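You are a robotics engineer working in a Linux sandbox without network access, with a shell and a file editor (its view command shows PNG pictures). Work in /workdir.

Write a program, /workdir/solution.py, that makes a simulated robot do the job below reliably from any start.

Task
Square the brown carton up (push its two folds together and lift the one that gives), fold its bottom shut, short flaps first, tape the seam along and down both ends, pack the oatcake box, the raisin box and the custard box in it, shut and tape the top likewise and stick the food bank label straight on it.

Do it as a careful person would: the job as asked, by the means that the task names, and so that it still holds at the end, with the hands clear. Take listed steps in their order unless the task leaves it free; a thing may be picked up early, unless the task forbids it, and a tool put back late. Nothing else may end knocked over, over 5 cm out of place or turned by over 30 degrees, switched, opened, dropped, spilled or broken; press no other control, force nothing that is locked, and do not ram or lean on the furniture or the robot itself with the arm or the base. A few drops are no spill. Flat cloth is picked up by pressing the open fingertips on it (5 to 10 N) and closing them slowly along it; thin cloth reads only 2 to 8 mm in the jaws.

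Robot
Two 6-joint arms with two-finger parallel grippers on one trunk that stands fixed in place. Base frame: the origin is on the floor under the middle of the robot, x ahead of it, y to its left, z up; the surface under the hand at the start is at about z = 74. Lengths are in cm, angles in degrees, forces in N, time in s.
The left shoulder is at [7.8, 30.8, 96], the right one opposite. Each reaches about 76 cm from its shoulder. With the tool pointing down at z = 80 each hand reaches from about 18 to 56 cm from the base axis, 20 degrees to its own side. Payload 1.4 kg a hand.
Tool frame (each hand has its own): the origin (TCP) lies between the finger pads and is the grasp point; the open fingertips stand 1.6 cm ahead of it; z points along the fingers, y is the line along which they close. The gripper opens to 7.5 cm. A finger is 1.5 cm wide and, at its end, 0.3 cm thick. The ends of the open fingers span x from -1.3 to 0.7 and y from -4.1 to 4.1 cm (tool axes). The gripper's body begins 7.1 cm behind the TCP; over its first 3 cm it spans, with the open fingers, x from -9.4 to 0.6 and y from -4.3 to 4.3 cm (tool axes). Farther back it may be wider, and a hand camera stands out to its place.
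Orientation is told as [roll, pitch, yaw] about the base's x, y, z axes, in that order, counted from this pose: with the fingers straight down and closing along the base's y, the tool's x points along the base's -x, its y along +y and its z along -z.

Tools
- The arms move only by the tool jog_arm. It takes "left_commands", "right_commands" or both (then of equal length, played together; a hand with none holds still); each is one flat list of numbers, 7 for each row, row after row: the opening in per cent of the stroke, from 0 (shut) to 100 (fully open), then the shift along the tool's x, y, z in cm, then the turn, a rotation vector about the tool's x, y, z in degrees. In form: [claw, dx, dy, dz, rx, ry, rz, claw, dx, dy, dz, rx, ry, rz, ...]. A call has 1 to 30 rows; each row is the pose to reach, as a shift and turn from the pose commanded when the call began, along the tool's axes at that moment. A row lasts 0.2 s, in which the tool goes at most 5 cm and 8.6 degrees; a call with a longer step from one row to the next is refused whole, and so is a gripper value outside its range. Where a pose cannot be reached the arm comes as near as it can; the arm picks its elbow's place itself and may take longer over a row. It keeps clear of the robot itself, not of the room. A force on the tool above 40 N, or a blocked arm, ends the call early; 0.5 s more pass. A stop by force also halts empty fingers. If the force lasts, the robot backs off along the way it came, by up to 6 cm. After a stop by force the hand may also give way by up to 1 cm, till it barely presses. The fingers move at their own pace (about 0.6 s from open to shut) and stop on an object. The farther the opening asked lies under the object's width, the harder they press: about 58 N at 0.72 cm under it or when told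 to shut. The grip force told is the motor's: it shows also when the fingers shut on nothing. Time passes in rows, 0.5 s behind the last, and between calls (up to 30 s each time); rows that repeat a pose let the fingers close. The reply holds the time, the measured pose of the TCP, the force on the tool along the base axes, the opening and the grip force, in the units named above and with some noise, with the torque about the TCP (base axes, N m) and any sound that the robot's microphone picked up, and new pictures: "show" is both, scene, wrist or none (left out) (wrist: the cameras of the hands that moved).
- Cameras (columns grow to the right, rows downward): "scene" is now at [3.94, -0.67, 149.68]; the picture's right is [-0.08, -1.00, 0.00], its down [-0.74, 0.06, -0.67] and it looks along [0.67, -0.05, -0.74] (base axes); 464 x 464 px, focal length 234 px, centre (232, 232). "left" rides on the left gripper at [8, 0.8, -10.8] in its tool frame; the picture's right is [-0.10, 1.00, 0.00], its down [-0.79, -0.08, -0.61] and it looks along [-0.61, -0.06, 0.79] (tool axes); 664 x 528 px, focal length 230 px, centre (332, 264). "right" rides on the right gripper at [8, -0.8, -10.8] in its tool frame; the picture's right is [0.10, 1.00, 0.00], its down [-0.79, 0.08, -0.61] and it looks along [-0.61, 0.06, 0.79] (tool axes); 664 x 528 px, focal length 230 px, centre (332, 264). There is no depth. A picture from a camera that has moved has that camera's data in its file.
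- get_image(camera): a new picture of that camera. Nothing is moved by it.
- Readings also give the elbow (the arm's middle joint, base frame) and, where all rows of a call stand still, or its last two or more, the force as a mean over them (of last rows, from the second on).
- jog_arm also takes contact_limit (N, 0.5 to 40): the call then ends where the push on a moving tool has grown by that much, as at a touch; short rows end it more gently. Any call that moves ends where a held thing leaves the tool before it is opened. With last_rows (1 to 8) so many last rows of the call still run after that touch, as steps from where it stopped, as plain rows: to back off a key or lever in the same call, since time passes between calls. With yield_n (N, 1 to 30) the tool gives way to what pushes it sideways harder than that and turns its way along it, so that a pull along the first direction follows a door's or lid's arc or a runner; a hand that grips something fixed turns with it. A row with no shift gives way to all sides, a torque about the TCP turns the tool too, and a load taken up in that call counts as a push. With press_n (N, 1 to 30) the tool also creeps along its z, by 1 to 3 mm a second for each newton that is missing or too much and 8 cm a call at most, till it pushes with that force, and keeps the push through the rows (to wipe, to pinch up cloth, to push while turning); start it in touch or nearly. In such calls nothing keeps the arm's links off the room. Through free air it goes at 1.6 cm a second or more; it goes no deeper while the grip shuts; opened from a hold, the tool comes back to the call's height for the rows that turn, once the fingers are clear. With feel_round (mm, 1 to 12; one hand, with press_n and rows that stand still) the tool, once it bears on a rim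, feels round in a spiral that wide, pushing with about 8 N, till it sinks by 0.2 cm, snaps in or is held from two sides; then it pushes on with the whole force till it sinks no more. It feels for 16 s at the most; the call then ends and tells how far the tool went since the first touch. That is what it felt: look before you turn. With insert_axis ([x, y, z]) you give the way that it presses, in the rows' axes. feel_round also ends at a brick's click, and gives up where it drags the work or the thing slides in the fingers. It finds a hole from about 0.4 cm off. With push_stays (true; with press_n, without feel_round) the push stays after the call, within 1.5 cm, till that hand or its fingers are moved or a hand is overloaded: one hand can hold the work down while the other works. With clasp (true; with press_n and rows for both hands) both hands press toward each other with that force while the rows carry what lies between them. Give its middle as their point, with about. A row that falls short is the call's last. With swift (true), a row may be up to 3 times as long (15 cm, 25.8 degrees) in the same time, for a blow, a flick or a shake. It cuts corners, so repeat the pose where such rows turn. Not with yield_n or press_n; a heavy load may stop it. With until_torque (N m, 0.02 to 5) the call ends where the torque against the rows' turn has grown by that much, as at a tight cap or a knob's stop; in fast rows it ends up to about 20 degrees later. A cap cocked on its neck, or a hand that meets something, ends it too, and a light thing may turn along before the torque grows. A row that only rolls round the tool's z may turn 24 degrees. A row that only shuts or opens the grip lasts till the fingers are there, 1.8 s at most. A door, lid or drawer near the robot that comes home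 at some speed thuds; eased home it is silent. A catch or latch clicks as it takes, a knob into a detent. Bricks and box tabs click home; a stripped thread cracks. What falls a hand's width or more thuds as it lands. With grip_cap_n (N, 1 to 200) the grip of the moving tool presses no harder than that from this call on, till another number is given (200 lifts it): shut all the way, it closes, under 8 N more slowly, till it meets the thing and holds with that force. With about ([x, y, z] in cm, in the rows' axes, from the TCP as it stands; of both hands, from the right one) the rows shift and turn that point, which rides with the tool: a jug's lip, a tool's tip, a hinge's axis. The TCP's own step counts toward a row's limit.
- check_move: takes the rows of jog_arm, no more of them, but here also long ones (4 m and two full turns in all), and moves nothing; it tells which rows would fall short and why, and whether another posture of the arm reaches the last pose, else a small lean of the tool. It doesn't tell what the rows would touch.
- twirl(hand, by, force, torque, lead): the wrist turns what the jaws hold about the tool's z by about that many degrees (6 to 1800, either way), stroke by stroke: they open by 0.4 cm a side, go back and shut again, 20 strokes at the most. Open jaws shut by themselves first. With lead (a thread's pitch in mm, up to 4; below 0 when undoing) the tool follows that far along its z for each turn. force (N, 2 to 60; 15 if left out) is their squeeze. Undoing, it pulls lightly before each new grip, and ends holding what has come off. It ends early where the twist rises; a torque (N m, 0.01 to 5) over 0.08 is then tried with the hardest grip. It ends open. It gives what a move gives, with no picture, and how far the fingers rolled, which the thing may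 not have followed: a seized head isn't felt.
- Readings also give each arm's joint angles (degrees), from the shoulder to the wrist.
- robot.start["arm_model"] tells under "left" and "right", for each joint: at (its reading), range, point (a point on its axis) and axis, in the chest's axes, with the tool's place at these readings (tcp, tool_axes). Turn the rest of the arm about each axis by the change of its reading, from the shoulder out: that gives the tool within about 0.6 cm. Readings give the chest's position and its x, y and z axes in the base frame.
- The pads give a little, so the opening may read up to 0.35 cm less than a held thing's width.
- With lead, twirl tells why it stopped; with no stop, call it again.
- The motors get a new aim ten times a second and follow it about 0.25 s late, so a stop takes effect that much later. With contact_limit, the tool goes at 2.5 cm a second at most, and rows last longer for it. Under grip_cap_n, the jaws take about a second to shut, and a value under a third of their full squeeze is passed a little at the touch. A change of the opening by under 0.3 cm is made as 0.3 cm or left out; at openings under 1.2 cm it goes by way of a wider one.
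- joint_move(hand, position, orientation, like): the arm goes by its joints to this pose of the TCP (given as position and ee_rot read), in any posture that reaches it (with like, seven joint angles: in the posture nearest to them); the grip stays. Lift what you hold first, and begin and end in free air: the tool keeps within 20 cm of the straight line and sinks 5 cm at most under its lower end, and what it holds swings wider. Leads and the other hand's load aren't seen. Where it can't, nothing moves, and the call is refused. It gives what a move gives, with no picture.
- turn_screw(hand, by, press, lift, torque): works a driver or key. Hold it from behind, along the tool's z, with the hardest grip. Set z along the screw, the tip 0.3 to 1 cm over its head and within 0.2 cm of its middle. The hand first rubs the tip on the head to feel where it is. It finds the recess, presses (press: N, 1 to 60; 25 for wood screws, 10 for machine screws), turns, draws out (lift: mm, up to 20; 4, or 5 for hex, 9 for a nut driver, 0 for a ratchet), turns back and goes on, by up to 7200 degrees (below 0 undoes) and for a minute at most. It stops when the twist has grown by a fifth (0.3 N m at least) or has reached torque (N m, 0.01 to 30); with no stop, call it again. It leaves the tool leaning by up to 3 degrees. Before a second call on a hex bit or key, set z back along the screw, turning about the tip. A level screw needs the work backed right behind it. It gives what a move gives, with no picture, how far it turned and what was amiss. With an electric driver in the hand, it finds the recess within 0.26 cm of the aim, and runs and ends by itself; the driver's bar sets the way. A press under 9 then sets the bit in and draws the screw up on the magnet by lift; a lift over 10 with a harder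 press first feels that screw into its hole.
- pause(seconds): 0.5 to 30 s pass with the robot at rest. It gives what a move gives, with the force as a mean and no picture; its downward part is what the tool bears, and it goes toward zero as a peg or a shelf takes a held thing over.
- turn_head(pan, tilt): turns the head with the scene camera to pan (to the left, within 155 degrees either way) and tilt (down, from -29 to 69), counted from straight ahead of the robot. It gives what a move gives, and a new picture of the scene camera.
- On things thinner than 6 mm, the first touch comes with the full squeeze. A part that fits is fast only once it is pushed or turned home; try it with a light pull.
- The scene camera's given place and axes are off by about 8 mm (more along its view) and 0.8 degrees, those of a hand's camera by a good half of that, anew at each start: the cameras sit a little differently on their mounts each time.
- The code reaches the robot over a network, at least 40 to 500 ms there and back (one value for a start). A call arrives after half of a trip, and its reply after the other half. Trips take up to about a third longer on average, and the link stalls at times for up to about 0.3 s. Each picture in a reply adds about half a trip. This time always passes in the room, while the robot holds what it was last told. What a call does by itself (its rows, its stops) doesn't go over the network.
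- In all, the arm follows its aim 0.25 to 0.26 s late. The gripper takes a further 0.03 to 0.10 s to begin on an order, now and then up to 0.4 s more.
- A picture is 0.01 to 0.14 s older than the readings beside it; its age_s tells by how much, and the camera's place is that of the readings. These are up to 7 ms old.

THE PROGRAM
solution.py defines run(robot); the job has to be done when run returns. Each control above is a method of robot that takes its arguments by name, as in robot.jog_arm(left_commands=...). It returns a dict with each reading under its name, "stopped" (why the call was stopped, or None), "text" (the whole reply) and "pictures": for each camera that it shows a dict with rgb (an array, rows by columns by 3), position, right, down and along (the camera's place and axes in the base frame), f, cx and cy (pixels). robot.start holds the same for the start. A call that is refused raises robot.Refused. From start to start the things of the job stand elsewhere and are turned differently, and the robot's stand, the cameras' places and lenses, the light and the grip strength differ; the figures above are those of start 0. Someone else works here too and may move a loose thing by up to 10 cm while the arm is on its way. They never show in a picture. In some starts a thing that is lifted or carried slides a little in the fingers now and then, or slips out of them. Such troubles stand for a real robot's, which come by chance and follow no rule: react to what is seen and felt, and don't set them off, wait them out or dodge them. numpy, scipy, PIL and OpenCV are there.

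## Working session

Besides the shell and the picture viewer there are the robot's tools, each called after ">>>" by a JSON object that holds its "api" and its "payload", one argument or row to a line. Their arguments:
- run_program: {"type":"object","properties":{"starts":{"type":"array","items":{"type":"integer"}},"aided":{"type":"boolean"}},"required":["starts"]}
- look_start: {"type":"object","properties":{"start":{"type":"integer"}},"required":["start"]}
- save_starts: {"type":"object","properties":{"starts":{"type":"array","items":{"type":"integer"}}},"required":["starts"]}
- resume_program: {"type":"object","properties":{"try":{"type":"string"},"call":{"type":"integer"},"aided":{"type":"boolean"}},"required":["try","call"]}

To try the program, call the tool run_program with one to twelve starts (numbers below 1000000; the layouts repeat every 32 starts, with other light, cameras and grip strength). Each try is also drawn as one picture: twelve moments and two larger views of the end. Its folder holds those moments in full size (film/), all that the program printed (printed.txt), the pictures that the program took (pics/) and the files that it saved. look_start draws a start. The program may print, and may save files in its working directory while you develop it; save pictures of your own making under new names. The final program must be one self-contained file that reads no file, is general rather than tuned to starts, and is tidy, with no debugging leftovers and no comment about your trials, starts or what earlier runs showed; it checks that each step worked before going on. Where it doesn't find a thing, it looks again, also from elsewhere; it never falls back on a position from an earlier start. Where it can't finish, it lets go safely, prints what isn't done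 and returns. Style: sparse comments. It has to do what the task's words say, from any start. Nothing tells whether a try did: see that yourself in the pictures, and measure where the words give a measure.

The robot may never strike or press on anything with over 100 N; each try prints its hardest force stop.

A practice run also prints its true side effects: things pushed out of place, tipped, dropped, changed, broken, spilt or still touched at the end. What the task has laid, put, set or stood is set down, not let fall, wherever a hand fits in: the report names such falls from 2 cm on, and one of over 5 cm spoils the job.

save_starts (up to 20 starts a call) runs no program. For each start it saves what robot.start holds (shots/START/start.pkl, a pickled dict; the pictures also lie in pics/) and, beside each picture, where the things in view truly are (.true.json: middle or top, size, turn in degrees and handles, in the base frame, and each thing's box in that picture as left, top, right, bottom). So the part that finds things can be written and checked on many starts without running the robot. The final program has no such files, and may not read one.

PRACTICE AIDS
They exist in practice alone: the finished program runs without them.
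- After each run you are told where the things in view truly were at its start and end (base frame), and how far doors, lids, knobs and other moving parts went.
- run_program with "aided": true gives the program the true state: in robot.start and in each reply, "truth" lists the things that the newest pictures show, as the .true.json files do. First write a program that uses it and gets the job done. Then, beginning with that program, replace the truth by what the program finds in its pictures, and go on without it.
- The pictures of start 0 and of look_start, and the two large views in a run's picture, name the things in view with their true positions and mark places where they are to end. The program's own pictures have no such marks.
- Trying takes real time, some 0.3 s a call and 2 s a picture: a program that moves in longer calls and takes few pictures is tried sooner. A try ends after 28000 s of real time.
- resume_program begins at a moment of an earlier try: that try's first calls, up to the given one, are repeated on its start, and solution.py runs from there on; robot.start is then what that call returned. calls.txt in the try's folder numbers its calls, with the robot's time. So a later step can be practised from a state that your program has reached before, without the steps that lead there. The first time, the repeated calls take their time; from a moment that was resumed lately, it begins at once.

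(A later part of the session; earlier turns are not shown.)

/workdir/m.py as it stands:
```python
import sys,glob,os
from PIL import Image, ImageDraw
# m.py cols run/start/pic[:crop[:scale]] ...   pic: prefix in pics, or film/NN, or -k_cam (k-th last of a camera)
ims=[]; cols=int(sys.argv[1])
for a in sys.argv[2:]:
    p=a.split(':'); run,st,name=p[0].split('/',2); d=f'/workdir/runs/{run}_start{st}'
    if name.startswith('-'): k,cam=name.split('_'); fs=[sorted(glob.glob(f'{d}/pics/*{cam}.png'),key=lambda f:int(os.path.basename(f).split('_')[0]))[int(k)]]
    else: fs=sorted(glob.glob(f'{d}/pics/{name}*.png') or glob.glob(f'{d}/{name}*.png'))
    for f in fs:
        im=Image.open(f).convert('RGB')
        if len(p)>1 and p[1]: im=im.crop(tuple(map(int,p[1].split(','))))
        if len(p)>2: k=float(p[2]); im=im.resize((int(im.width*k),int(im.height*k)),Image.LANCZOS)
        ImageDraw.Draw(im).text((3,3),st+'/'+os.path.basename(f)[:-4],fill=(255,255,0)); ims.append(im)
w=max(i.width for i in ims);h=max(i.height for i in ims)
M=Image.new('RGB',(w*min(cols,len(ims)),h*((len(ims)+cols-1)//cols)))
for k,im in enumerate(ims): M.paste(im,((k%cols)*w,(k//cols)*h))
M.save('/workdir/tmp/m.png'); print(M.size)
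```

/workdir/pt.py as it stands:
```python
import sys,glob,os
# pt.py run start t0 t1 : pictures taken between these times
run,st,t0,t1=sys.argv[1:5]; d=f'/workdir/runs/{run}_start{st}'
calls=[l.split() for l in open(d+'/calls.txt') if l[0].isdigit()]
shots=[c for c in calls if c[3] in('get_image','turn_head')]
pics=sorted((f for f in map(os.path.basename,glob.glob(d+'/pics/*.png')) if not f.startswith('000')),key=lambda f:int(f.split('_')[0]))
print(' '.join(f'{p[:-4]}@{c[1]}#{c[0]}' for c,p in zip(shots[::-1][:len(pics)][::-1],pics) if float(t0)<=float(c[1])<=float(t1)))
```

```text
start 8: the program ran to its end; ended at 284 s after 165 calls; force stops 0; side effects: none; picture: runs/104_start8/film.png
truly, at the start (base frame, cm): brown carton middle [38.0, -4.2, 74.2], turned -60.0 degrees; oatcake box middle [31.1, 27.0, 76.0], turned -86.0 degrees; brown carton inside top [34.1, -6.4, 81.8], turned -60.0 degrees; raisin box middle [40.2, 18.2, 75.8], turned -109.0 degrees; custard box middle [51.5, 26.8, 76.1], turned 120.0 degrees; food bank label middle [60.9, 8.3, 81.5], turned -76.0 degrees; brown carton left bottom flap middle [28.9, -5.5, 74.8], turned to 0.0 degrees (shut 90.0, open 0.0); brown carton front bottom flap middle [30.3, -8.7, 74.2], turned to 0.0 degrees (shut 90.0, open 0.0); brown carton left wall middle [36.2, -1.2, 74.8], turned to 2.0 degrees (shut 90.0, open 0.0); brown carton left top flap middle [43.5, 3.1, 74.8], turned to 0.0 degrees (shut 90.0, open 0.0); brown carton front top flap middle [45.6, 0.3, 74.2], turned to 0.0 degrees (shut 90.0, open 0.0); brown carton back bottom flap middle [37.9, -21.6, 75.1], turned to 0.0 degrees (shut 90.0, open 0.0); brown carton back wall middle [45.6, -17.1, 75.1], turned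 to 178.0 degrees (shut 90.0, open 0.0); brown carton back top flap middle [53.2, -12.6, 75.1], turned to 0.0 degrees (shut 90.0, open 0.0); label feeder middle [63.4, 9.0, 77.7], turned -76.0 degrees; red tape gun middle [42.3, -37.7, 76.9], turned 11.0 degrees
truly, at the end (base frame, cm): brown carton middle [42.9, 1.6, 74.2], turned -94.0 degrees; oatcake box middle [32.1, 55.6, 76.0], turned 0.0 degrees; brown carton inside top [38.5, 1.9, 81.9], turned -94.0 degrees; raisin box middle [36.4, 45.0, 75.8], turned -90.0 degrees; custard box middle [27.5, 44.5, 76.1], turned 90.0 degrees; food bank label middle [62.7, 8.8, 81.5], turned -76.0 degrees; brown carton front bottom flap middle [34.1, 2.3, 74.2], turned to -0.0 degrees (shut 90.0, open 0.0); brown carton left bottom flap middle [34.7, 5.7, 74.8], turned to 0.2 degrees (shut 90.0, open 0.0); brown carton back bottom flap middle [32.9, -12.7, 75.1], turned to 0.6 degrees (shut 90.0, open 0.0); brown carton left wall middle [43.2, 5.1, 74.8], turned to 2.0 degrees (shut 90.0, open 0.0); brown carton back wall middle [41.8, -13.4, 75.1], turned to 178.0 degrees (shut 90.0, open 0.0); brown carton front top flap middle [51.8, 0.9, 74.2], turned to 0.1 degrees (shut 90.0, open 0.0); brown carton left top flap middle [51.7, 4.5, 74.8], turned to 0.0 degrees (shut 90.0, open 0.0); brown carton back top flap middle [50.7, -14.0, 75.1], turned to 0.0 degrees (shut 90.0, open 0.0); red tape gun middle [42.3, -37.7, 76.9], turned 11.0 degrees; label feeder middle [65.2, 9.4, 77.7], turned -76.0 degrees
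truly, parts that move: brown carton left bottom flap turns from 90 (shut) to 0 (open) degrees: 0 at the start, -0.1 to 0.2 on the way, 0.2 at the end; brown carton front bottom flap turns from 90 (shut) to 0 (open) degrees: 0 at the start, -0.1 to 0.1 on the way, -0 at the end; brown carton left wall turns from 90 (shut) to 0 (open) degrees: 2 at the start, 2 to 2 on the way, 2 at the end; brown carton left top flap turns from 90 (shut) to 0 (open) degrees: 0 at the start, 0 to 0 on the way, 0 at the end; brown carton front top flap turns from 90 (shut) to 0 (open) degrees: 0 at the start, 0 to 0.1 on the way, 0.1 at the end; brown carton back bottom flap turns from 90 (shut) to 0 (open) degrees: 0 at the start, 0 to 1.3 on the way, 0.6 at the end; brown carton back wall turns from 90 (shut) to 0 (open) degrees: 178 at the start, 178 to 178 on the way, 178 at the end; brown carton back top flap turns from 90 (shut) to 0 (open) degrees: 0 at the start, 0 to 0 on the way, 0 at the end
  ! t19 stopped in row 3 (left hand): the held thing left the tool; the commanded pose is now the measured one
clear_table: an arm was stopped
square_up: the fold did not come up
square_up: the fold did not come up
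square_up: the fold did not come up
TROUBLE square the fold did not come up 281.3
END square 281.3

start 17: the program ran to its end; ended at 339 s after 158 calls; force stops 0; side effects: none; picture: runs/104_start17/film.png
truly, at the start (base frame, cm): brown carton middle [32.6, -13.0, 74.2], turned -89.0 degrees; oatcake box middle [25.5, 7.2, 76.0], turned -102.0 degrees; brown carton inside top [28.1, -13.1, 81.8], turned -89.0 degrees; raisin box middle [37.7, 6.2, 75.8], turned -94.0 degrees; custard box middle [53.7, 10.7, 76.1], turned 171.0 degrees; food bank label middle [54.4, -7.9, 81.5], turned -88.0 degrees; brown carton left wall middle [32.5, -9.5, 74.8], turned to 2.0 degrees (shut 90.0, open 0.0); brown carton left bottom flap middle [24.0, -9.6, 74.8], turned to 0.0 degrees (shut 90.0, open 0.0); brown carton front bottom flap middle [23.7, -13.1, 74.2], turned to 0.0 degrees (shut 90.0, open 0.0); brown carton back wall middle [32.8, -28.0, 75.1], turned to 178.0 degrees (shut 90.0, open 0.0); brown carton back bottom flap middle [24.0, -28.1, 75.1], turned to 0.0 degrees (shut 90.0, open 0.0); brown carton left top flap middle [41.0, -9.3, 74.8], turned to 0.0 degrees (shut 90.0, open 0.0); brown carton front top flap middle [41.5, -12.8, 74.2], turned to 0.0 degrees (shut 90.0, open 0.0); brown carton back top flap middle [41.7, -27.8, 75.1], turned to 0.0 degrees (shut 90.0, open 0.0); label feeder middle [57.0, -7.8, 77.7], turned -88.0 degrees
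truly, at the end (base frame, cm): brown carton middle [40.7, -6.7, 74.2], turned -93.0 degrees; oatcake box middle [31.6, 31.4, 76.0], turned 2.0 degrees; brown carton inside top [36.2, -6.4, 81.9], turned -93.0 degrees; raisin box middle [43.1, 38.6, 75.8], turned -88.0 degrees; custard box middle [31.3, 39.9, 76.1], turned -177.0 degrees; food bank label middle [58.5, -7.8, 81.5], turned -88.0 degrees; brown carton front bottom flap middle [31.8, -6.2, 74.2], turned to -0.0 degrees (shut 90.0, open 0.0); brown carton left bottom flap middle [32.4, -2.7, 74.8], turned to 0.2 degrees (shut 90.0, open 0.0); brown carton back bottom flap middle [31.0, -21.1, 75.1], turned to 0.0 degrees (shut 90.0, open 0.0); brown carton left wall middle [40.8, -3.1, 74.8], turned to 2.0 degrees (shut 90.0, open 0.0); brown carton back wall middle [39.8, -21.6, 75.1], turned to 178.0 degrees (shut 90.0, open 0.0); brown carton front top flap middle [49.5, -7.1, 74.2], turned to 0.0 degrees (shut 90.0, open 0.0); brown carton left top flap middle [49.3, -3.6, 74.8], turned to 0.0 degrees (shut 90.0, open 0.0); brown carton back top flap middle [48.7, -22.1, 75.1], turned to 0.0 degrees (shut 90.0, open 0.0); label feeder middle [61.1, -7.7, 77.7], turned -88.0 degrees; red tape gun middle [42.3, -56.1, 76.9], turned 12.0 degrees
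truly, parts that move: brown carton left wall turns from 90 (shut) to 0 (open) degrees: 2 at the start, 2 to 2 on the way, 2 at the end; brown carton left bottom flap turns from 90 (shut) to 0 (open) degrees: 0 at the start, 0 to 0.5 on the way, 0.2 at the end; brown carton front bottom flap turns from 90 (shut) to 0 (open) degrees: 0 at the start, 0 to 0.1 on the way, -0 at the end; brown carton back wall turns from 90 (shut) to 0 (open) degrees: 178 at the start, 178 to 178 on the way, 178 at the end; brown carton back bottom flap turns from 90 (shut) to 0 (open) degrees: 0 at the start, 0 to 0 on the way, 0 at the end; brown carton left top flap turns from 90 (shut) to 0 (open) degrees: 0 at the start, 0 to 0 on the way, 0 at the end; brown carton front top flap turns from 90 (shut) to 0 (open) degrees: 0 at the start, 0 to 0 on the way, 0 at the end; brown carton back top flap turns from 90 (shut) to 0 (open) degrees: 0 at the start, 0 to 0 on the way, 0 at the end
square_up: the fold did not come up
square_up: the fold did not come up
square_up: the fold did not come up
TROUBLE square the fold did not come up 335.4
END square 335.4

start 18: the program ran to its end; ended at 255 s after 136 calls; force stops 0; side effects: none; picture: runs/104_start18/film.png
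truly, at the start (base frame, cm): brown carton middle [38.9, -15.7, 74.2], turned -97.0 degrees; oatcake box middle [27.0, 14.4, 76.0], turned 83.0 degrees; brown carton inside top [34.4, -15.2, 81.8], turned -97.0 degrees; raisin box middle [38.3, 5.5, 75.8], turned -98.0 degrees; custard box middle [47.0, 7.4, 76.1], turned -91.0 degrees; food bank label middle [59.6, 6.5, 81.5], turned -56.0 degrees; brown carton left wall middle [39.3, -12.2, 74.8], turned to 2.0 degrees (shut 90.0, open 0.0); brown carton left bottom flap middle [30.9, -11.2, 74.8], turned to 0.0 degrees (shut 90.0, open 0.0); brown carton front bottom flap middle [30.1, -14.6, 74.2], turned to 0.0 degrees (shut 90.0, open 0.0); brown carton left top flap middle [47.7, -13.2, 74.8], turned to 0.0 degrees (shut 90.0, open 0.0); brown carton back wall middle [37.1, -30.6, 75.1], turned to 178.0 degrees (shut 90.0, open 0.0); brown carton front top flap middle [47.7, -16.7, 74.2], turned to 0.0 degrees (shut 90.0, open 0.0); brown carton back bottom flap middle [28.3, -29.5, 75.1], turned to 0.0 degrees (shut 90.0, open 0.0); brown carton back top flap middle [45.9, -31.6, 75.1], turned to 0.0 degrees (shut 90.0, open 0.0); label feeder middle [61.7, 8.0, 77.7], turned -56.0 degrees; red tape gun middle [41.2, -53.9, 76.9], turned 25.0 degrees
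truly, at the end (base frame, cm): brown carton middle [41.7, -4.2, 74.2], turned -91.0 degrees; oatcake box middle [26.7, 42.6, 76.0], turned 90.0 degrees; brown carton inside top [37.2, -4.2, 81.9], turned -91.0 degrees; raisin box middle [44.9, 44.0, 75.8], turned -92.0 degrees; custard box middle [35.8, 43.5, 76.1], turned -90.0 degrees; food bank label middle [63.3, 9.0, 81.5], turned -57.0 degrees; brown carton front bottom flap middle [32.8, -4.1, 74.2], turned to -0.0 degrees (shut 90.0, open 0.0); brown carton left bottom flap middle [33.2, -0.6, 74.8], turned to 0.1 degrees (shut 90.0, open 0.0); brown carton back bottom flap middle [32.6, -19.1, 75.1], turned to 0.0 degrees (shut 90.0, open 0.0); brown carton left wall middle [41.7, -0.7, 74.8], turned to 2.0 degrees (shut 90.0, open 0.0); brown carton back wall middle [41.5, -19.2, 75.1], turned to 178.0 degrees (shut 90.0, open 0.0); brown carton front top flap middle [50.6, -4.4, 74.2], turned to 0.0 degrees (shut 90.0, open 0.0); brown carton left top flap middle [50.2, -0.8, 74.8], turned to 0.0 degrees (shut 90.0, open 0.0); brown carton back top flap middle [50.4, -19.3, 75.1], turned to 0.0 degrees (shut 90.0, open 0.0); red tape gun middle [41.2, -53.9, 76.9], turned 25.0 degrees; label feeder middle [65.5, 10.4, 77.7], turned -57.0 degrees
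truly, parts that move: brown carton left wall turns from 90 (shut) to 0 (open) degrees: 2 at the start, 2 to 2 on the way, 2 at the end; brown carton left bottom flap turns from 90 (shut) to 0 (open) degrees: 0 at the start, -0.1 to 0.3 on the way, 0.1 at the end; brown carton front bottom flap turns from 90 (shut) to 0 (open) degrees: 0 at the start, -0.1 to 0 on the way, -0 at the end; brown carton left top flap turns from 90 (shut) to 0 (open) degrees: 0 at the start, 0 to 0 on the way, 0 at the end; brown carton back wall turns from 90 (shut) to 0 (open) degrees: 178 at the start, 178 to 178 on the way, 178 at the end; brown carton front top flap turns from 90 (shut) to 0 (open) degrees: 0 at the start, 0 to 0 on the way, 0 at the end; brown carton back bottom flap turns from 90 (shut) to 0 (open) degrees: 0 at the start, 0 to 0 on the way, 0 at the end; brown carton back top flap turns from 90 (shut) to 0 (open) degrees: 0 at the start, 0 to 0 on the way, 0 at the end
square_up: the fold did not come up
square_up: the fold did not come up
square_up: the fold did not come up
TROUBLE square the fold did not come up 251.5
END square 251.5

start 21: the program ran to its end; ended at 249 s after 128 calls; force stops 0; side effects: none; picture: runs/104_start21/film.png
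truly, at the start (base frame, cm): brown carton middle [45.4, -4.2, 74.2], turned -64.0 degrees; oatcake box middle [40.3, 24.4, 76.0], turned 80.0 degrees; brown carton inside top [41.4, -6.2, 81.8], turned -64.0 degrees; raisin box middle [49.9, 17.3, 75.8], turned -104.0 degrees; custard box middle [58.7, 22.5, 76.1], turned -95.0 degrees; food bank label middle [71.2, 16.1, 81.5], turned -119.0 degrees; brown carton left bottom flap middle [36.2, -4.8, 74.8], turned to 0.0 degrees (shut 90.0, open 0.0); brown carton front bottom flap middle [37.4, -8.1, 74.2], turned to 0.0 degrees (shut 90.0, open 0.0); brown carton left wall middle [43.9, -1.1, 74.8], turned to 2.0 degrees (shut 90.0, open 0.0); brown carton back bottom flap middle [43.9, -21.6, 75.1], turned to 0.0 degrees (shut 90.0, open 0.0); brown carton back wall middle [51.9, -17.8, 75.1], turned to 178.0 degrees (shut 90.0, open 0.0); brown carton left top flap middle [51.5, 2.6, 74.8], turned to 0.0 degrees (shut 90.0, open 0.0); brown carton front top flap middle [53.4, -0.4, 74.2], turned to 0.0 degrees (shut 90.0, open 0.0); brown carton back top flap middle [59.9, -13.9, 75.1], turned to 0.0 degrees (shut 90.0, open 0.0); red tape gun middle [52.1, -43.5, 76.9], turned 14.0 degrees
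truly, at the end (base frame, cm): brown carton middle [49.9, -6.3, 74.2], turned -94.0 degrees; oatcake box middle [37.5, 52.0, 76.0], turned 92.0 degrees; brown carton inside top [45.5, -6.0, 81.9], turned -94.0 degrees; raisin box middle [37.5, 37.8, 75.8], turned -87.0 degrees; custard box middle [46.0, 53.4, 76.1], turned -87.0 degrees; food bank label middle [71.2, 16.1, 81.5], turned -119.0 degrees; brown carton front bottom flap middle [41.0, -5.6, 74.2], turned to -0.0 degrees (shut 90.0, open 0.0); brown carton left bottom flap middle [41.7, -2.1, 74.8], turned to 0.2 degrees (shut 90.0, open 0.0); brown carton back bottom flap middle [39.9, -20.6, 75.1], turned to 0.0 degrees (shut 90.0, open 0.0); brown carton left wall middle [50.2, -2.8, 74.8], turned to 2.0 degrees (shut 90.0, open 0.0); brown carton back wall middle [48.8, -21.2, 75.1], turned to 178.0 degrees (shut 90.0, open 0.0); brown carton left top flap middle [58.6, -3.4, 74.8], turned to 0.0 degrees (shut 90.0, open 0.0); brown carton front top flap middle [58.8, -7.0, 74.2], turned to 0.0 degrees (shut 90.0, open 0.0); brown carton back top flap middle [57.6, -21.9, 75.1], turned to 0.0 degrees (shut 90.0, open 0.0); red tape gun middle [52.1, -43.5, 76.9], turned 14.0 degrees
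truly, parts that move: brown carton left bottom flap turns from 90 (shut) to 0 (open) degrees: 0 at the start, 0 to 0.3 on the way, 0.2 at the end; brown carton front bottom flap turns from 90 (shut) to 0 (open) degrees: 0 at the start, -0.1 to 0 on the way, -0 at the end; brown carton left wall turns from 90 (shut) to 0 (open) degrees: 2 at the start, 2 to 2 on the way, 2 at the end; brown carton back bottom flap turns from 90 (shut) to 0 (open) degrees: 0 at the start, 0 to 0 on the way, 0 at the end; brown carton back wall turns from 90 (shut) to 0 (open) degrees: 178 at the start, 178 to 178 on the way, 178 at the end; brown carton left top flap turns from 90 (shut) to 0 (open) degrees: 0 at the start, 0 to 0 on the way, 0 at the end; brown carton front top flap turns from 90 (shut) to 0 (open) degrees: 0 at the start, 0 to 0 on the way, 0 at the end; brown carton back top flap turns from 90 (shut) to 0 (open) degrees: 0 at the start, 0 to 0 on the way, 0 at the end
clear_table: a finger came down on the custard box
square_up: the fold did not come up
square_up: the fold did not come up
square_up: the fold did not come up
TROUBLE square the fold did not come up 245.8
END square 245.8

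start 25: the program ran to its end; ended at 311 s after 146 calls; force stops 0; side effects: none; picture: runs/104_start25/film.png
truly, at the start (base frame, cm): brown carton middle [34.1, -6.2, 74.2], turned -88.0 degrees; oatcake box middle [24.9, 30.9, 76.0], turned -91.0 degrees; brown carton inside top [29.7, -6.4, 81.8], turned -88.0 degrees; raisin box middle [32.0, 16.7, 75.8], turned 126.0 degrees; custard box middle [48.7, 24.4, 76.1], turned -117.0 degrees; food bank label middle [57.3, 0.2, 81.5], turned -92.0 degrees; brown carton left wall middle [34.0, -2.7, 74.8], turned to 2.0 degrees (shut 90.0, open 0.0); brown carton front bottom flap middle [25.3, -6.5, 74.2], turned to 0.0 degrees (shut 90.0, open 0.0); brown carton back wall middle [34.6, -21.2, 75.1], turned to 178.0 degrees (shut 90.0, open 0.0); brown carton left bottom flap middle [25.5, -3.0, 74.8], turned to 0.0 degrees (shut 90.0, open 0.0); brown carton back bottom flap middle [25.7, -21.5, 75.1], turned to 0.0 degrees (shut 90.0, open 0.0); brown carton front top flap middle [43.0, -6.0, 74.2], turned to 0.0 degrees (shut 90.0, open 0.0); brown carton left top flap middle [42.5, -2.5, 74.8], turned to 0.0 degrees (shut 90.0, open 0.0); brown carton back top flap middle [43.5, -20.9, 75.1], turned to 0.0 degrees (shut 90.0, open 0.0); label feeder middle [59.9, 0.1, 77.7], turned -92.0 degrees; red tape gun middle [41.3, -41.1, 76.9], turned 25.0 degrees
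truly, at the end (base frame, cm): brown carton middle [44.2, 1.2, 74.2], turned -94.0 degrees; oatcake box middle [26.9, 50.3, 76.0], turned -94.0 degrees; brown carton inside top [39.7, 1.5, 81.9], turned -94.0 degrees; raisin box middle [37.2, 45.8, 75.8], turned 177.0 degrees; custard box middle [39.1, 54.9, 76.1], turned 176.0 degrees; food bank label middle [62.4, 0.0, 81.5], turned -92.0 degrees; brown carton front bottom flap middle [35.3, 1.8, 74.2], turned to -0.0 degrees (shut 90.0, open 0.0); brown carton left bottom flap middle [36.0, 5.3, 74.8], turned to 0.2 degrees (shut 90.0, open 0.0); brown carton back bottom flap middle [34.3, -13.1, 75.1], turned to 0.0 degrees (shut 90.0, open 0.0); brown carton left wall middle [44.4, 4.7, 74.8], turned to 2.0 degrees (shut 90.0, open 0.0); brown carton back wall middle [43.1, -13.8, 75.1], turned to 178.0 degrees (shut 90.0, open 0.0); brown carton left top flap middle [52.9, 4.1, 74.8], turned to 0.0 degrees (shut 90.0, open 0.0); brown carton front top flap middle [53.0, 0.6, 74.2], turned to 0.0 degrees (shut 90.0, open 0.0); brown carton back top flap middle [52.0, -14.4, 75.1], turned to 0.0 degrees (shut 90.0, open 0.0); red tape gun middle [41.5, -41.3, 76.9], turned 24.0 degrees; label feeder middle [65.0, -0.1, 77.7], turned -92.0 degrees
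truly, parts that move: brown carton left wall turns from 90 (shut) to 0 (open) degrees: 2 at the start, 2 to 2 on the way, 2 at the end; brown carton front bottom flap turns from 90 (shut) to 0 (open) degrees: 0 at the start, 0 to 0 on the way, -0 at the end; brown carton back wall turns from 90 (shut) to 0 (open) degrees: 178 at the start, 178 to 178 on the way, 178 at the end; brown carton left bottom flap turns from 90 (shut) to 0 (open) degrees: 0 at the start, -0.1 to 0.3 on the way, 0.2 at the end; brown carton back bottom flap turns from 90 (shut) to 0 (open) degrees: 0 at the start, 0 to 0 on the way, 0 at the end; brown carton front top flap turns from 90 (shut) to 0 (open) degrees: 0 at the start, 0 to 0 on the way, 0 at the end; brown carton left top flap turns from 90 (shut) to 0 (open) degrees: 0 at the start, 0 to 0 on the way, 0 at the end; brown carton back top flap turns from 90 (shut) to 0 (open) degrees: 0 at the start, 0 to 0 on the way, 0 at the end
square_up: lost sight of the carton
square_up: the fold did not come up
square_up: the fold did not come up
TROUBLE square the fold did not come up 306.3
END square 306.3

start 26: the program ran to its end; ended at 265 s after 141 calls; force stops 0; side effects: none; picture: runs/104_start26/film.png
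truly, at the start (base frame, cm): brown carton middle [53.4, -18.8, 74.2], turned -93.0 degrees; oatcake box middle [40.5, 10.1, 76.0], turned -100.0 degrees; brown carton inside top [48.9, -18.6, 81.8], turned -93.0 degrees; raisin box middle [50.5, 3.6, 75.8], turned 97.0 degrees; custard box middle [62.2, 10.8, 76.1], turned 155.0 degrees; food bank label middle [71.4, -15.1, 81.5], turned -88.0 degrees; brown carton left bottom flap middle [45.1, -14.9, 74.8], turned to 0.0 degrees (shut 90.0, open 0.0); brown carton front bottom flap middle [44.5, -18.4, 74.2], turned to 0.0 degrees (shut 90.0, open 0.0); brown carton back bottom flap middle [43.7, -33.3, 75.1], turned to 0.0 degrees (shut 90.0, open 0.0); brown carton left wall middle [53.5, -15.3, 74.8], turned to 2.0 degrees (shut 90.0, open 0.0); brown carton back wall middle [52.6, -33.8, 75.1], turned to 178.0 degrees (shut 90.0, open 0.0); brown carton left top flap middle [62.0, -15.7, 74.8], turned to 0.0 degrees (shut 90.0, open 0.0); brown carton front top flap middle [62.2, -19.3, 74.2], turned to 0.0 degrees (shut 90.0, open 0.0)
truly, at the end (base frame, cm): brown carton middle [52.0, -18.0, 74.2], turned -93.0 degrees; oatcake box middle [41.3, 30.4, 76.0], turned -177.0 degrees; brown carton inside top [47.5, -17.7, 81.9], turned -93.0 degrees; raisin box middle [53.7, 40.4, 75.8], turned -177.0 degrees; custard box middle [39.5, 39.9, 76.1], turned -176.0 degrees; food bank label middle [71.4, -15.1, 81.5], turned -88.0 degrees; brown carton front bottom flap middle [43.1, -17.5, 74.2], turned to -0.0 degrees (shut 90.0, open 0.0); brown carton left bottom flap middle [43.7, -14.0, 74.8], turned to 0.4 degrees (shut 90.0, open 0.0); brown carton back bottom flap middle [42.2, -32.4, 75.1],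 turned to 0.0 degrees (shut 90.0, open 0.0); brown carton left wall middle [52.2, -14.5, 74.8], turned to 2.0 degrees (shut 90.0, open 0.0); brown carton back wall middle [51.1, -32.9, 75.1], turned to 178.0 degrees (shut 90.0, open 0.0); brown carton left top flap middle [60.6, -15.0, 74.8], turned to 0.0 degrees (shut 90.0, open 0.0); brown carton front top flap middle [60.8, -18.5, 74.2], turned to 0.0 degrees (shut 90.0, open 0.0); brown carton back top flap middle [59.9, -33.5, 75.1], turned to 0.0 degrees (shut 90.0, open 0.0); label feeder middle [74.0, -15.0, 77.7], turned -88.0 degrees; red tape gun middle [61.6, -56.8, 76.9], turned 0.0 degrees
truly, parts that move: brown carton left bottom flap turns from 90 (shut) to 0 (open) degrees: 0 at the start, 0 to 0.5 on the way, 0.4 at the end; brown carton front bottom flap turns from 90 (shut) to 0 (open) degrees: 0 at the start, 0 to 0.1 on the way, -0 at the end; brown carton back bottom flap turns from 90 (shut) to 0 (open) degrees: 0 at the start, 0 to 0 on the way, 0 at the end; brown carton left wall turns from 90 (shut) to 0 (open) degrees: 2 at the start, 2 to 2 on the way, 2 at the end; brown carton back wall turns from 90 (shut) to 0 (open) degrees: 178 at the start, 178 to 178 on the way, 178 at the end; brown carton left top flap turns from 90 (shut) to 0 (open) degrees: 0 at the start, 0 to 0 on the way, 0 at the end; brown carton front top flap turns from 90 (shut) to 0 (open) degrees: 0 at the start, 0 to 0 on the way, 0 at the end; brown carton back top flap turns from 90 (shut) to 0 (open) degrees: 0 at the start, 0 to 0 on the way, 0 at the end
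clear_table: the raisin box has moved
square_up: found no hold on the lower layer
square_up: the fold did not come up
square_up: the fold did not come up
TROUBLE square the fold did not come up 261.5
END square 261.5

start 29: the program ran to its end; ended at 251 s after 122 calls; force stops 0; side effects: none; picture: runs/104_start29/film.png
truly, at the start (base frame, cm): brown carton middle [44.9, -2.4, 74.2], turned -99.0 degrees; oatcake box middle [30.9, 18.7, 76.0], turned 97.0 degrees; brown carton inside top [40.5, -1.6, 81.8], turned -99.0 degrees; raisin box middle [41.6, 17.9, 75.8], turned -70.0 degrees; custard box middle [52.7, 25.6, 76.1], turned 123.0 degrees; food bank label middle [66.4, 20.6, 81.5], turned -111.0 degrees; brown carton back bottom flap middle [33.7, -15.7, 75.1], turned to 0.0 degrees (shut 90.0, open 0.0); brown carton front bottom flap middle [36.2, -0.9, 74.2], turned to 0.0 degrees (shut 90.0, open 0.0); brown carton left bottom flap middle [37.1, 2.5, 74.8], turned to 0.0 degrees (shut 90.0, open 0.0); brown carton back wall middle [42.5, -17.2, 75.1], turned to 178.0 degrees (shut 90.0, open 0.0); brown carton left wall middle [45.5, 1.1, 74.8], turned to 2.0 degrees (shut 90.0, open 0.0); brown carton back top flap middle [51.2, -18.6, 75.1], turned to 0.0 degrees (shut 90.0, open 0.0); brown carton front top flap middle [53.7, -3.8, 74.2], turned to 0.0 degrees (shut 90.0, open 0.0); brown carton left top flap middle [53.9, -0.3, 74.8], turned to 0.0 degrees (shut 90.0, open 0.0); label feeder middle [68.8, 19.7, 77.7], turned -111.0 degrees; red tape gun middle [45.9, -41.5, 76.9], turned 28.0 degrees
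truly, at the end (base frame, cm): brown carton middle [45.5, -2.0, 74.2], turned -92.0 degrees; oatcake box middle [27.9, 41.7, 76.0], turned 89.0 degrees; brown carton inside top [41.1, -1.9, 81.9], turned -92.0 degrees; raisin box middle [42.8, 52.0, 75.8], turned -91.0 degrees; custard box middle [31.1, 55.2, 76.1], turned 179.0 degrees; food bank label middle [66.4, 20.6, 81.5], turned -111.0 degrees; brown carton front bottom flap middle [36.7, -1.7, 74.2], turned to -0.0 degrees (shut 90.0, open 0.0); brown carton left bottom flap middle [37.2, 1.8, 74.8], turned to 0.4 degrees (shut 90.0, open 0.0); brown carton back bottom flap middle [36.1, -16.7, 75.1], turned to 0.0 degrees (shut 90.0, open 0.0); brown carton left wall middle [45.7, 1.5, 74.8], turned to 2.0 degrees (shut 90.0, open 0.0); brown carton back wall middle [44.9, -17.0, 75.1], turned to 178.0 degrees (shut 90.0, open 0.0); brown carton left top flap middle [54.2, 1.1, 74.8], turned to 0.0 degrees (shut 90.0, open 0.0); brown carton front top flap middle [54.4, -2.4, 74.2], turned to 0.0 degrees (shut 90.0, open 0.0); brown carton back top flap middle [53.8, -17.4, 75.1], turned to 0.0 degrees (shut 90.0, open 0.0); red tape gun middle [45.9, -41.5, 76.9], turned 28.0 degrees
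truly, parts that move: brown carton back bottom flap turns from 90 (shut) to 0 (open) degrees: 0 at the start, 0 to 0 on the way, 0 at the end; brown carton front bottom flap turns from 90 (shut) to 0 (open) degrees: 0 at the start, -0.1 to 0 on the way, -0 at the end; brown carton left bottom flap turns from 90 (shut) to 0 (open) degrees: 0 at the start, 0 to 0.4 on the way, 0.4 at the end; brown carton back wall turns from 90 (shut) to 0 (open) degrees: 178 at the start, 178 to 178 on the way, 178 at the end; brown carton left wall turns from 90 (shut) to 0 (open) degrees: 2 at the start, 2 to 2 on the way, 2 at the end; brown carton back top flap turns from 90 (shut) to 0 (open) degrees: 0 at the start, 0 to 0 on the way, 0 at the end; brown carton front top flap turns from 90 (shut) to 0 (open) degrees: 0 at the start, 0 to 0 on the way, 0 at the end; brown carton left top flap turns from 90 (shut) to 0 (open) degrees: 0 at the start, 0 to 0 on the way, 0 at the end
square_up: the fold did not come up
square_up: the fold did not come up
square_up: the fold did not come up
TROUBLE square the fold did not come up 247.1
END square 247.1

start 30: the program ran to its end; ended at 205 s after 121 calls; force stops 0; side effects: none; picture: runs/104_start30/film.png
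truly, at the start (base frame, cm): brown carton middle [52.0, -12.5, 74.2], turned -90.0 degrees; oatcake box middle [40.5, 19.0, 76.0], turned -124.0 degrees; brown carton inside top [47.5, -12.5, 81.8], turned -90.0 degrees; raisin box middle [53.2, 8.1, 75.8], turned -132.0 degrees; custard box middle [68.5, 13.4, 76.1], turned 50.0 degrees; food bank label middle [74.0, 0.0, 81.5], turned -90.0 degrees; brown carton left bottom flap middle [43.5, -9.0, 74.8], turned to 0.0 degrees (shut 90.0, open 0.0); brown carton front bottom flap middle [43.1, -12.5, 74.2], turned to 0.0 degrees (shut 90.0, open 0.0); brown carton back bottom flap middle [43.1, -27.5, 75.1], turned to 0.0 degrees (shut 90.0, open 0.0); brown carton left wall middle [52.0, -9.0, 74.8], turned to 2.0 degrees (shut 90.0, open 0.0); brown carton back wall middle [52.0, -27.5, 75.1], turned to 178.0 degrees (shut 90.0, open 0.0); brown carton left top flap middle [60.5, -9.0, 74.8], turned to 0.0 degrees (shut 90.0, open 0.0); brown carton front top flap middle [60.9, -12.5, 74.2], turned to 0.0 degrees (shut 90.0, open 0.0); brown carton back top flap middle [60.9, -27.5, 75.1], turned to 0.0 degrees (shut 90.0, open 0.0)
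truly, at the end (base frame, cm): brown carton middle [45.7, -12.4, 74.2], turned -85.0 degrees; oatcake box middle [36.7, 41.9, 76.0], turned -89.0 degrees; brown carton inside top [41.3, -12.8, 81.9], turned -85.0 degrees; raisin box middle [46.0, 43.3, 75.8], turned -90.0 degrees; custard box middle [68.5, 13.4, 76.1], turned 50.0 degrees; food bank label middle [74.0, 0.0, 81.5], turned -90.0 degrees; brown carton front bottom flap middle [36.9, -13.2, 74.2], turned to -0.0 degrees (shut 90.0, open 0.0); brown carton left bottom flap middle [37.0, -9.7, 74.8], turned to 0.4 degrees (shut 90.0, open 0.0); brown carton back bottom flap middle [38.3, -28.2, 75.1], turned to 0.0 degrees (shut 90.0, open 0.0); brown carton left wall middle [45.4, -8.9, 74.8], turned to 2.0 degrees (shut 90.0, open 0.0); brown carton right bottom flap middle [39.0, -31.6, 74.4], turned to 0.0 degrees (shut 90.0, open 0.0); brown carton right wall middle [47.4, -30.9, 74.4], turned to 2.0 degrees (shut 90.0, open 0.0); brown carton back wall middle [47.1, -27.4, 75.1], turned to 178.0 degrees (shut 90.0, open 0.0); brown carton left top flap middle [53.9, -8.2, 74.8], turned to 0.0 degrees (shut 90.0, open 0.0); brown carton front top flap middle [54.6, -11.6, 74.2], turned to 0.0 degrees (shut 90.0, open 0.0); red tape gun middle [58.4, -49.6, 76.9], turned 10.0 degrees
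truly, parts that move: brown carton left bottom flap turns from 90 (shut) to 0 (open) degrees: 0 at the start, 0 to 0.6 on the way, 0.4 at the end; brown carton front bottom flap turns from 90 (shut) to 0 (open) degrees: 0 at the start, -0.1 to 0 on the way, -0 at the end; brown carton back bottom flap turns from 90 (shut) to 0 (open) degrees: 0 at the start, 0 to 0 on the way, 0 at the end; brown carton left wall turns from 90 (shut) to 0 (open) degrees: 2 at the start, 2 to 2 on the way, 2 at the end; brown carton back wall turns from 90 (shut) to 0 (open) degrees: 178 at the start, 178 to 178 on the way, 178 at the end; brown carton left top flap turns from 90 (shut) to 0 (open) degrees: 0 at the start, 0 to 0 on the way, 0 at the end; brown carton front top flap turns from 90 (shut) to 0 (open) degrees: 0 at the start, 0 to 0 on the way, 0 at the end; brown carton back top flap turns from 90 (shut) to 0 (open) degrees: 0 at the start, 0 to 0 on the way, 0 at the end
square_up: found no hold on the lower layer
square_up: the fold did not come up
square_up: found no hold on the lower layer
TROUBLE square found no hold on the lower layer 201.9
END square 201.9

start 31: the program ran to its end; ended at 260 s after 143 calls; force stops 0; side effects: none; picture: runs/104_start31/film.png
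truly, at the start (base frame, cm): brown carton middle [48.5, -24.5, 74.2], turned -79.0 degrees; oatcake box middle [45.3, -1.9, 76.0], turned -84.0 degrees; brown carton inside top [44.1, -25.3, 81.8], turned -79.0 degrees; raisin box middle [58.4, 13.8, 75.8], turned 69.0 degrees; custard box middle [56.3, -2.8, 76.1], turned 168.0 degrees; food bank label middle [70.1, -15.0, 81.5], turned -87.0 degrees; brown carton left bottom flap middle [39.5, -22.6, 74.8], turned to 0.0 degrees (shut 90.0, open 0.0); brown carton front bottom flap middle [39.8, -26.1, 74.2], turned to 0.0 degrees (shut 90.0, open 0.0); brown carton left wall middle [47.9, -21.0, 74.8], turned to 2.0 degrees (shut 90.0, open 0.0); brown carton back bottom flap middle [42.6, -40.9, 75.1], turned to 0.0 degrees (shut 90.0, open 0.0); brown carton back wall middle [51.3, -39.2, 75.1], turned to 178.0 degrees (shut 90.0, open 0.0); brown carton left top flap middle [56.2, -19.4, 74.8], turned to 0.0 degrees (shut 90.0, open 0.0); brown carton front top flap middle [57.2, -22.8, 74.2], turned to 0.0 degrees (shut 90.0, open 0.0); brown carton back top flap middle [60.0, -37.5, 75.1], turned to 0.0 degrees (shut 90.0, open 0.0); label feeder middle [72.7, -14.8, 77.7], turned -87.0 degrees
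truly, at the end (base frame, cm): brown carton middle [51.8, -19.0, 74.2], turned -94.0 degrees; oatcake box middle [46.0, 31.4, 76.0], turned -92.0 degrees; brown carton inside top [47.4, -18.7, 81.9], turned -94.0 degrees; raisin box middle [36.7, 33.1, 75.8], turned 88.0 degrees; custard box middle [54.8, 32.4, 76.1], turned 89.0 degrees; food bank label middle [70.1, -15.0, 81.5], turned -87.0 degrees; brown carton front bottom flap middle [43.0, -18.4, 74.2], turned to -0.0 degrees (shut 90.0, open 0.0); brown carton left bottom flap middle [43.6, -14.9, 74.8], turned to -0.0 degrees (shut 90.0, open 0.0); brown carton left wall middle [52.1, -15.5, 74.8], turned to 2.0 degrees (shut 90.0, open 0.0); brown carton back bottom flap middle [41.9, -33.4, 75.1], turned to 0.0 degrees (shut 90.0, open 0.0); brown carton back wall middle [50.8, -34.0, 75.1], turned to 178.0 degrees (shut 90.0, open 0.0); brown carton left top flap middle [60.5, -16.1, 74.8], turned to 0.0 degrees (shut 90.0, open 0.0); brown carton front top flap middle [60.7, -19.6, 74.2], turned to 0.0 degrees (shut 90.0, open 0.0); brown carton back top flap middle [59.7, -34.6, 75.1], turned to 0.0 degrees (shut 90.0, open 0.0); label feeder middle [72.7, -14.8, 77.7], turned -87.0 degrees; red tape gun middle [59.0, -64.2, 76.9], turned 8.0 degrees
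truly, parts that move: brown carton left bottom flap turns from 90 (shut) to 0 (open) degrees: 0 at the start, 0 to 0.5 on the way, -0 at the end; brown carton front bottom flap turns from 90 (shut) to 0 (open) degrees: 0 at the start, 0 to 0.1 on the way, -0 at the end; brown carton left wall turns from 90 (shut) to 0 (open) degrees: 2 at the start, 2 to 2 on the way, 2 at the end; brown carton back bottom flap turns from 90 (shut) to 0 (open) degrees: 0 at the start, 0 to 0 on the way, 0 at the end; brown carton back wall turns from 90 (shut) to 0 (open) degrees: 178 at the start, 178 to 178 on the way, 178 at the end; brown carton left top flap turns from 90 (shut) to 0 (open) degrees: 0 at the start, 0 to 0 on the way, 0 at the end; brown carton front top flap turns from 90 (shut) to 0 (open) degrees: 0 at the start, 0 to 0 on the way, 0 at the end; brown carton back top flap turns from 90 (shut) to 0 (open) degrees: 0 at the start, 0 to 0 on the way, 0 at the end
square_up: found no hold on the lower layer
square_up: found no hold on the lower layer
square_up: the fold did not come up
TROUBLE square the fold did not come up 256.7
END square 256.7
```

```bash
cd /workdir && for s in 1 2 5 8 17 26 30 31; do echo "-- $s"; grep -E "^\[(pin |under|raised)" runs/104_start$s/full.txt | sed -E 's/ lw=2//; s/ t[0-9]+//' | cut -c1-70 | head -7 | tr '\n' ';'; echo; done; python3 pt.py 104 2 120 175; grep -A12 "^def raise_aim" runs/101_start2/solution.py
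```

```text
-- 1
[pin] 0.16 Le[-0.6 0.2 -0.4] Re[0. 0.1 1. ];[under] -4.65 Le[-0.9 0.4 -0.9] Re[-0.2 0.1 -0.4];[raised] Le[-0.9 0.4 -0.9] Re[-0.5 3.3 0.6];[pin] 0.98 Le[-0.2 -0.2 0.4] Re[0.1 0.2 0.9];[pin] 0.97 Le[-0. -0.1 0.4] Re[0.1 0.2 0.9];[pin] 0.88 Le[-0.7 -0.6 0.3] Re[0.2 0.2 0.9];[pin] 0.89 Le[-0.2 -0.2 0.3] Re[0.1 0.1 0.9];
-- 2
[pin] 0.16 Le[-0.2 -0. -0.3] Re[-0.1 -0.  0.9];[under] -4.62 Le[-0.3 -0. -0.6] Re[-0.3 0.1 -0.1];[raised] Le[-0.3 -0. -0.6] Re[-0.4 2.3 0.7];[pin] 0.24 Le[-0.1 -0.5 -0.3] Re[-0.1 0.  0.9];[under] -4.63 Le[-0.2 -0.6 -0.5] Re[-0.2 0.1 -0.2];[raised] Le[-0.1 -0.5 -0.5] Re[-0.3 2.3 0.7];[pin] 0.18 Le[-0.4 0.1 -0.3] Re[-0.1 -0.  0.9];
-- 5
[pin] 0.17 Le[-0.5 -0.3 -0.3] Re[0.1 0. 1.1];[under] -4.64 Le[-0.6 -0.2 -0.6] Re[-0.3 0.1 -0.2];[raised] Le[-0.6 -0.2 -0.6] Re[-1.2 2.4 0.5];[pin] 0.24 Le[-0.5 0. -0.3] Re[0. 0.1 1.1];[under] -4.63 Le[-0.5 0.1 -0.4] Re[-0.2 0.1 -0.3];[raised] Le[-0.5 0.1 -0.4] Re[-1.2 2.5 0.6];[pin] -0.01 Le[-0.7 -0.4 -0.5] Re[0.1 0.1 1. ];
-- 8
[pin] 0.20 Le[-0.2 -0.2 -0.3] Re[-0.  0.1 1. ];[under] -4.68 Le[-0.3 -0.2 -0.4] Re[-0.3 0.1 -0.1];[raised] Le[-0.3 -0.2 -0.4] Re[0. 2.2 0.8];[pin] 0.26 Le[-0. -0.2 -0.2] Re[-0.  0.1 0.9];[under] -4.69 Le[-0.1 -0.2 -0.4] Re[-0.1 0.2 -0.1];[raised] Le[-0.1 -0.2 -0.4] Re[0.1 2.2 0.9];[pin] 0.31 Le[-0. -0.7 -0.2] Re[-0.  0.2 1. ];
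-- 17
[pin] 0.15 Le[-0.8 0.9 -0.4] Re[-0.  0.2 0.9];[under] -4.62 Le[-0.9 0.8 -0.3] Re[-0.3 0.1 -0.1];[raised] Le[-0.9 0.8 -0.3] Re[-0.2 2.2 0.7];[pin] 0.19 Le[-0.1 -0.2 -0.3] Re[-0.  0.1 0.9];[under] -4.71 Le[-0.2 -0.2 -0.3] Re[-0.2 0.2 -0.2];[raised] Le[-0.2 -0.2 -0.3] Re[-0.2 2.1 0.8];[pin] 0.27 Le[-0. -0.1 -0.2] Re[-0.2 0.2 0.9];
-- 26
[pin] 0.93 Le[-0.1 -0.3 0.3] Re[0.1 -0.  1.6];[pin] 0.95 Le[-0.3 -0.  0.3] Re[0.1 -0.  1.6];[pin] 0.89 Le[-0.6 -0.3 0.3] Re[0.1 -0.  1.6];[pin] 1.00 Le[-0.2 -0.4 0.5] Re[0. -0.  1.6];[pin] 0.90 Le[-0.2 -0.2 0.4] Re[0. -0.  1.6];[pin] 0.20 Le[-0.5 -0. -0.3] Re[0. -0.  1.6];[under] -4.71 Le[-0.8 0.3 -0.8] Re[-0.  0.2 -0.3];
-- 30
[pin] 1.00 Le[-0. -0.2 0.4] Re[0.1 -0.2 1.4];[pin] 0.97 Le[-0.2 0.2 0.4] Re[0.1 -0.2 1.4];[pin] 0.90 Le[-0.4 -0.4 0.3] Re[0.1 -0.1 1.4];[pin] 0.20 Le[-0.5 0.2 -0.3] Re[0. -0.  1.4];[under] -4.61 Le[-0.5 0.3 -0.6] Re[-0.2 0.1 -0.3];[raised] Le[-0.5 0.3 -0.6] Re[-0.9 2.9 0.6];[pin] 0.97 Le[-0.1 -0.1 0.5] Re[0.1 -0.  1.4];
-- 31
[pin] 0.85 Le[-0.4 -0.1 -0. ] Re[0. -0.1 0.7];[pin] 0.90 Le[-0.4 -0.1 0.1] Re[0. -0.1 0.7];[pin] 0.85 Le[-0.8 -0.3 -0. ] Re[0. -0.1 0.7];[pin] 0.88 Le[-0.4 -0.1 0. ] Re[0.1 -0.  0.7];[pin] 0.89 Le[-0.4 -0.1 0. ] Re[0.1 -0.  0.7];[pin] 0.89 Le[-0.6 -0.4 0. ] Re[0.1 -0.  0.7];[pin] 0.16 Le[-0.8 0.3 -0.6] Re[0.1 -0.1 0.7];
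088_scene@122.7#73 098_scene@135.0#82 102_scene@142.9#85 108_scene@160.4#90 110_scene@165.4#92
def raise_aim(flat, floor, angle, out=0, f=0):
    """The right fingertip on the fold that gives, with its wall raised to an angle."""
    up, r = np.interp(angle, [0, 20, 60, 90], [0, 0.8, 1.6, 0]), np.interp(angle, [60, 90], [15, 13.4])
    inward = A(0, sin(angle), cos(angle))
    p = A(np.interp(angle, [45, 100], [-10, 1.5]), -3.75 - r * cos(angle), floor + r * sin(angle))
    p -= inward * (0.35 + out) if angle > 60 else Y * out
    forward = np.interp(flat.at(-10, -18.7)[0], [28, 38], [-8, 22])
    R = rotv(X * np.interp(angle, [0, 30, 80, 140], [48, 45, 25, 20])) @ lean(0, np.interp(angle, [30, 100], [forward, 2]))
    return Aim(flat.at(*p), flat.W @ R, TIP + A(0, 0.35 * up, -up), flat.W @ (Y if angle < 90 else inward) * f, 0)


def upend_aim(lying, angle, pitch=None, depth=2.5, up=0.5, grip=0):
    """The right jaws round the upper near flap, with the carton tipped over its far edge by an angle."""
```

```bash
cd /workdir && grep -E "^\[(carton|unmoved|lay)" runs/104_start2/full.txt | sed -E 's/ lw=2//' | cut -c1-90 | awk '/t1[0-9][0-9]/' | head -12;  python3 m.py 3 104/2/088:150,130,370,270:3 104/2/098:150,130,370,270:3 104/2/102:150,130,370,270:3
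```

```text
[carton t100] [36.9 -20.2] 0.70 h1.3 a1 fit1.00 
[carton t100] [37. -20.2] 0.40 h1.3 a0 fit1.00 
[lay t100] [42. -14. 74.] 0 1.37 -15.83 
[unmoved t106] carton [0. 0.1] 0.40 1.00 Le[0.2 -0.2 0.2] Re[-0.1 0.1 0. ]
[carton t117] [41.2 -14.8] -0.70 h1.3 a-1 fit1.00 
[lay t117] [42. -14. 74.] 0 1.32 0.95 
[unmoved t123] carton [0. -0.7] 1.90 0.97 Le[0.2 -0.1 0.4] Re[0.1 -0.  0.1]
[carton t135] [42.5 -15.6] -1.50 h1.3 a-2 fit0.98 Le[-0.3 -0. -0.6] Re[-0. -0.  0.9]
[carton t143] [42.5 -15.5] -2.20 h1.3 a-2 fit0.97 Le[-0.3 -0. -0.6] Re[-0.4 2.3 0.7]
[carton t160] [42.7 -15.3] -3.40 h1.3 a-3 fit1.00 
[lay t160] [42. -14. 74.] 0 1.37 -3.35 
[unmoved t165] carton [0. 0.] 0.00 1.00 Le[0.2 -0.1 0.3] Re[-0.2 0.2 -0. ]
(1980, 420)
```

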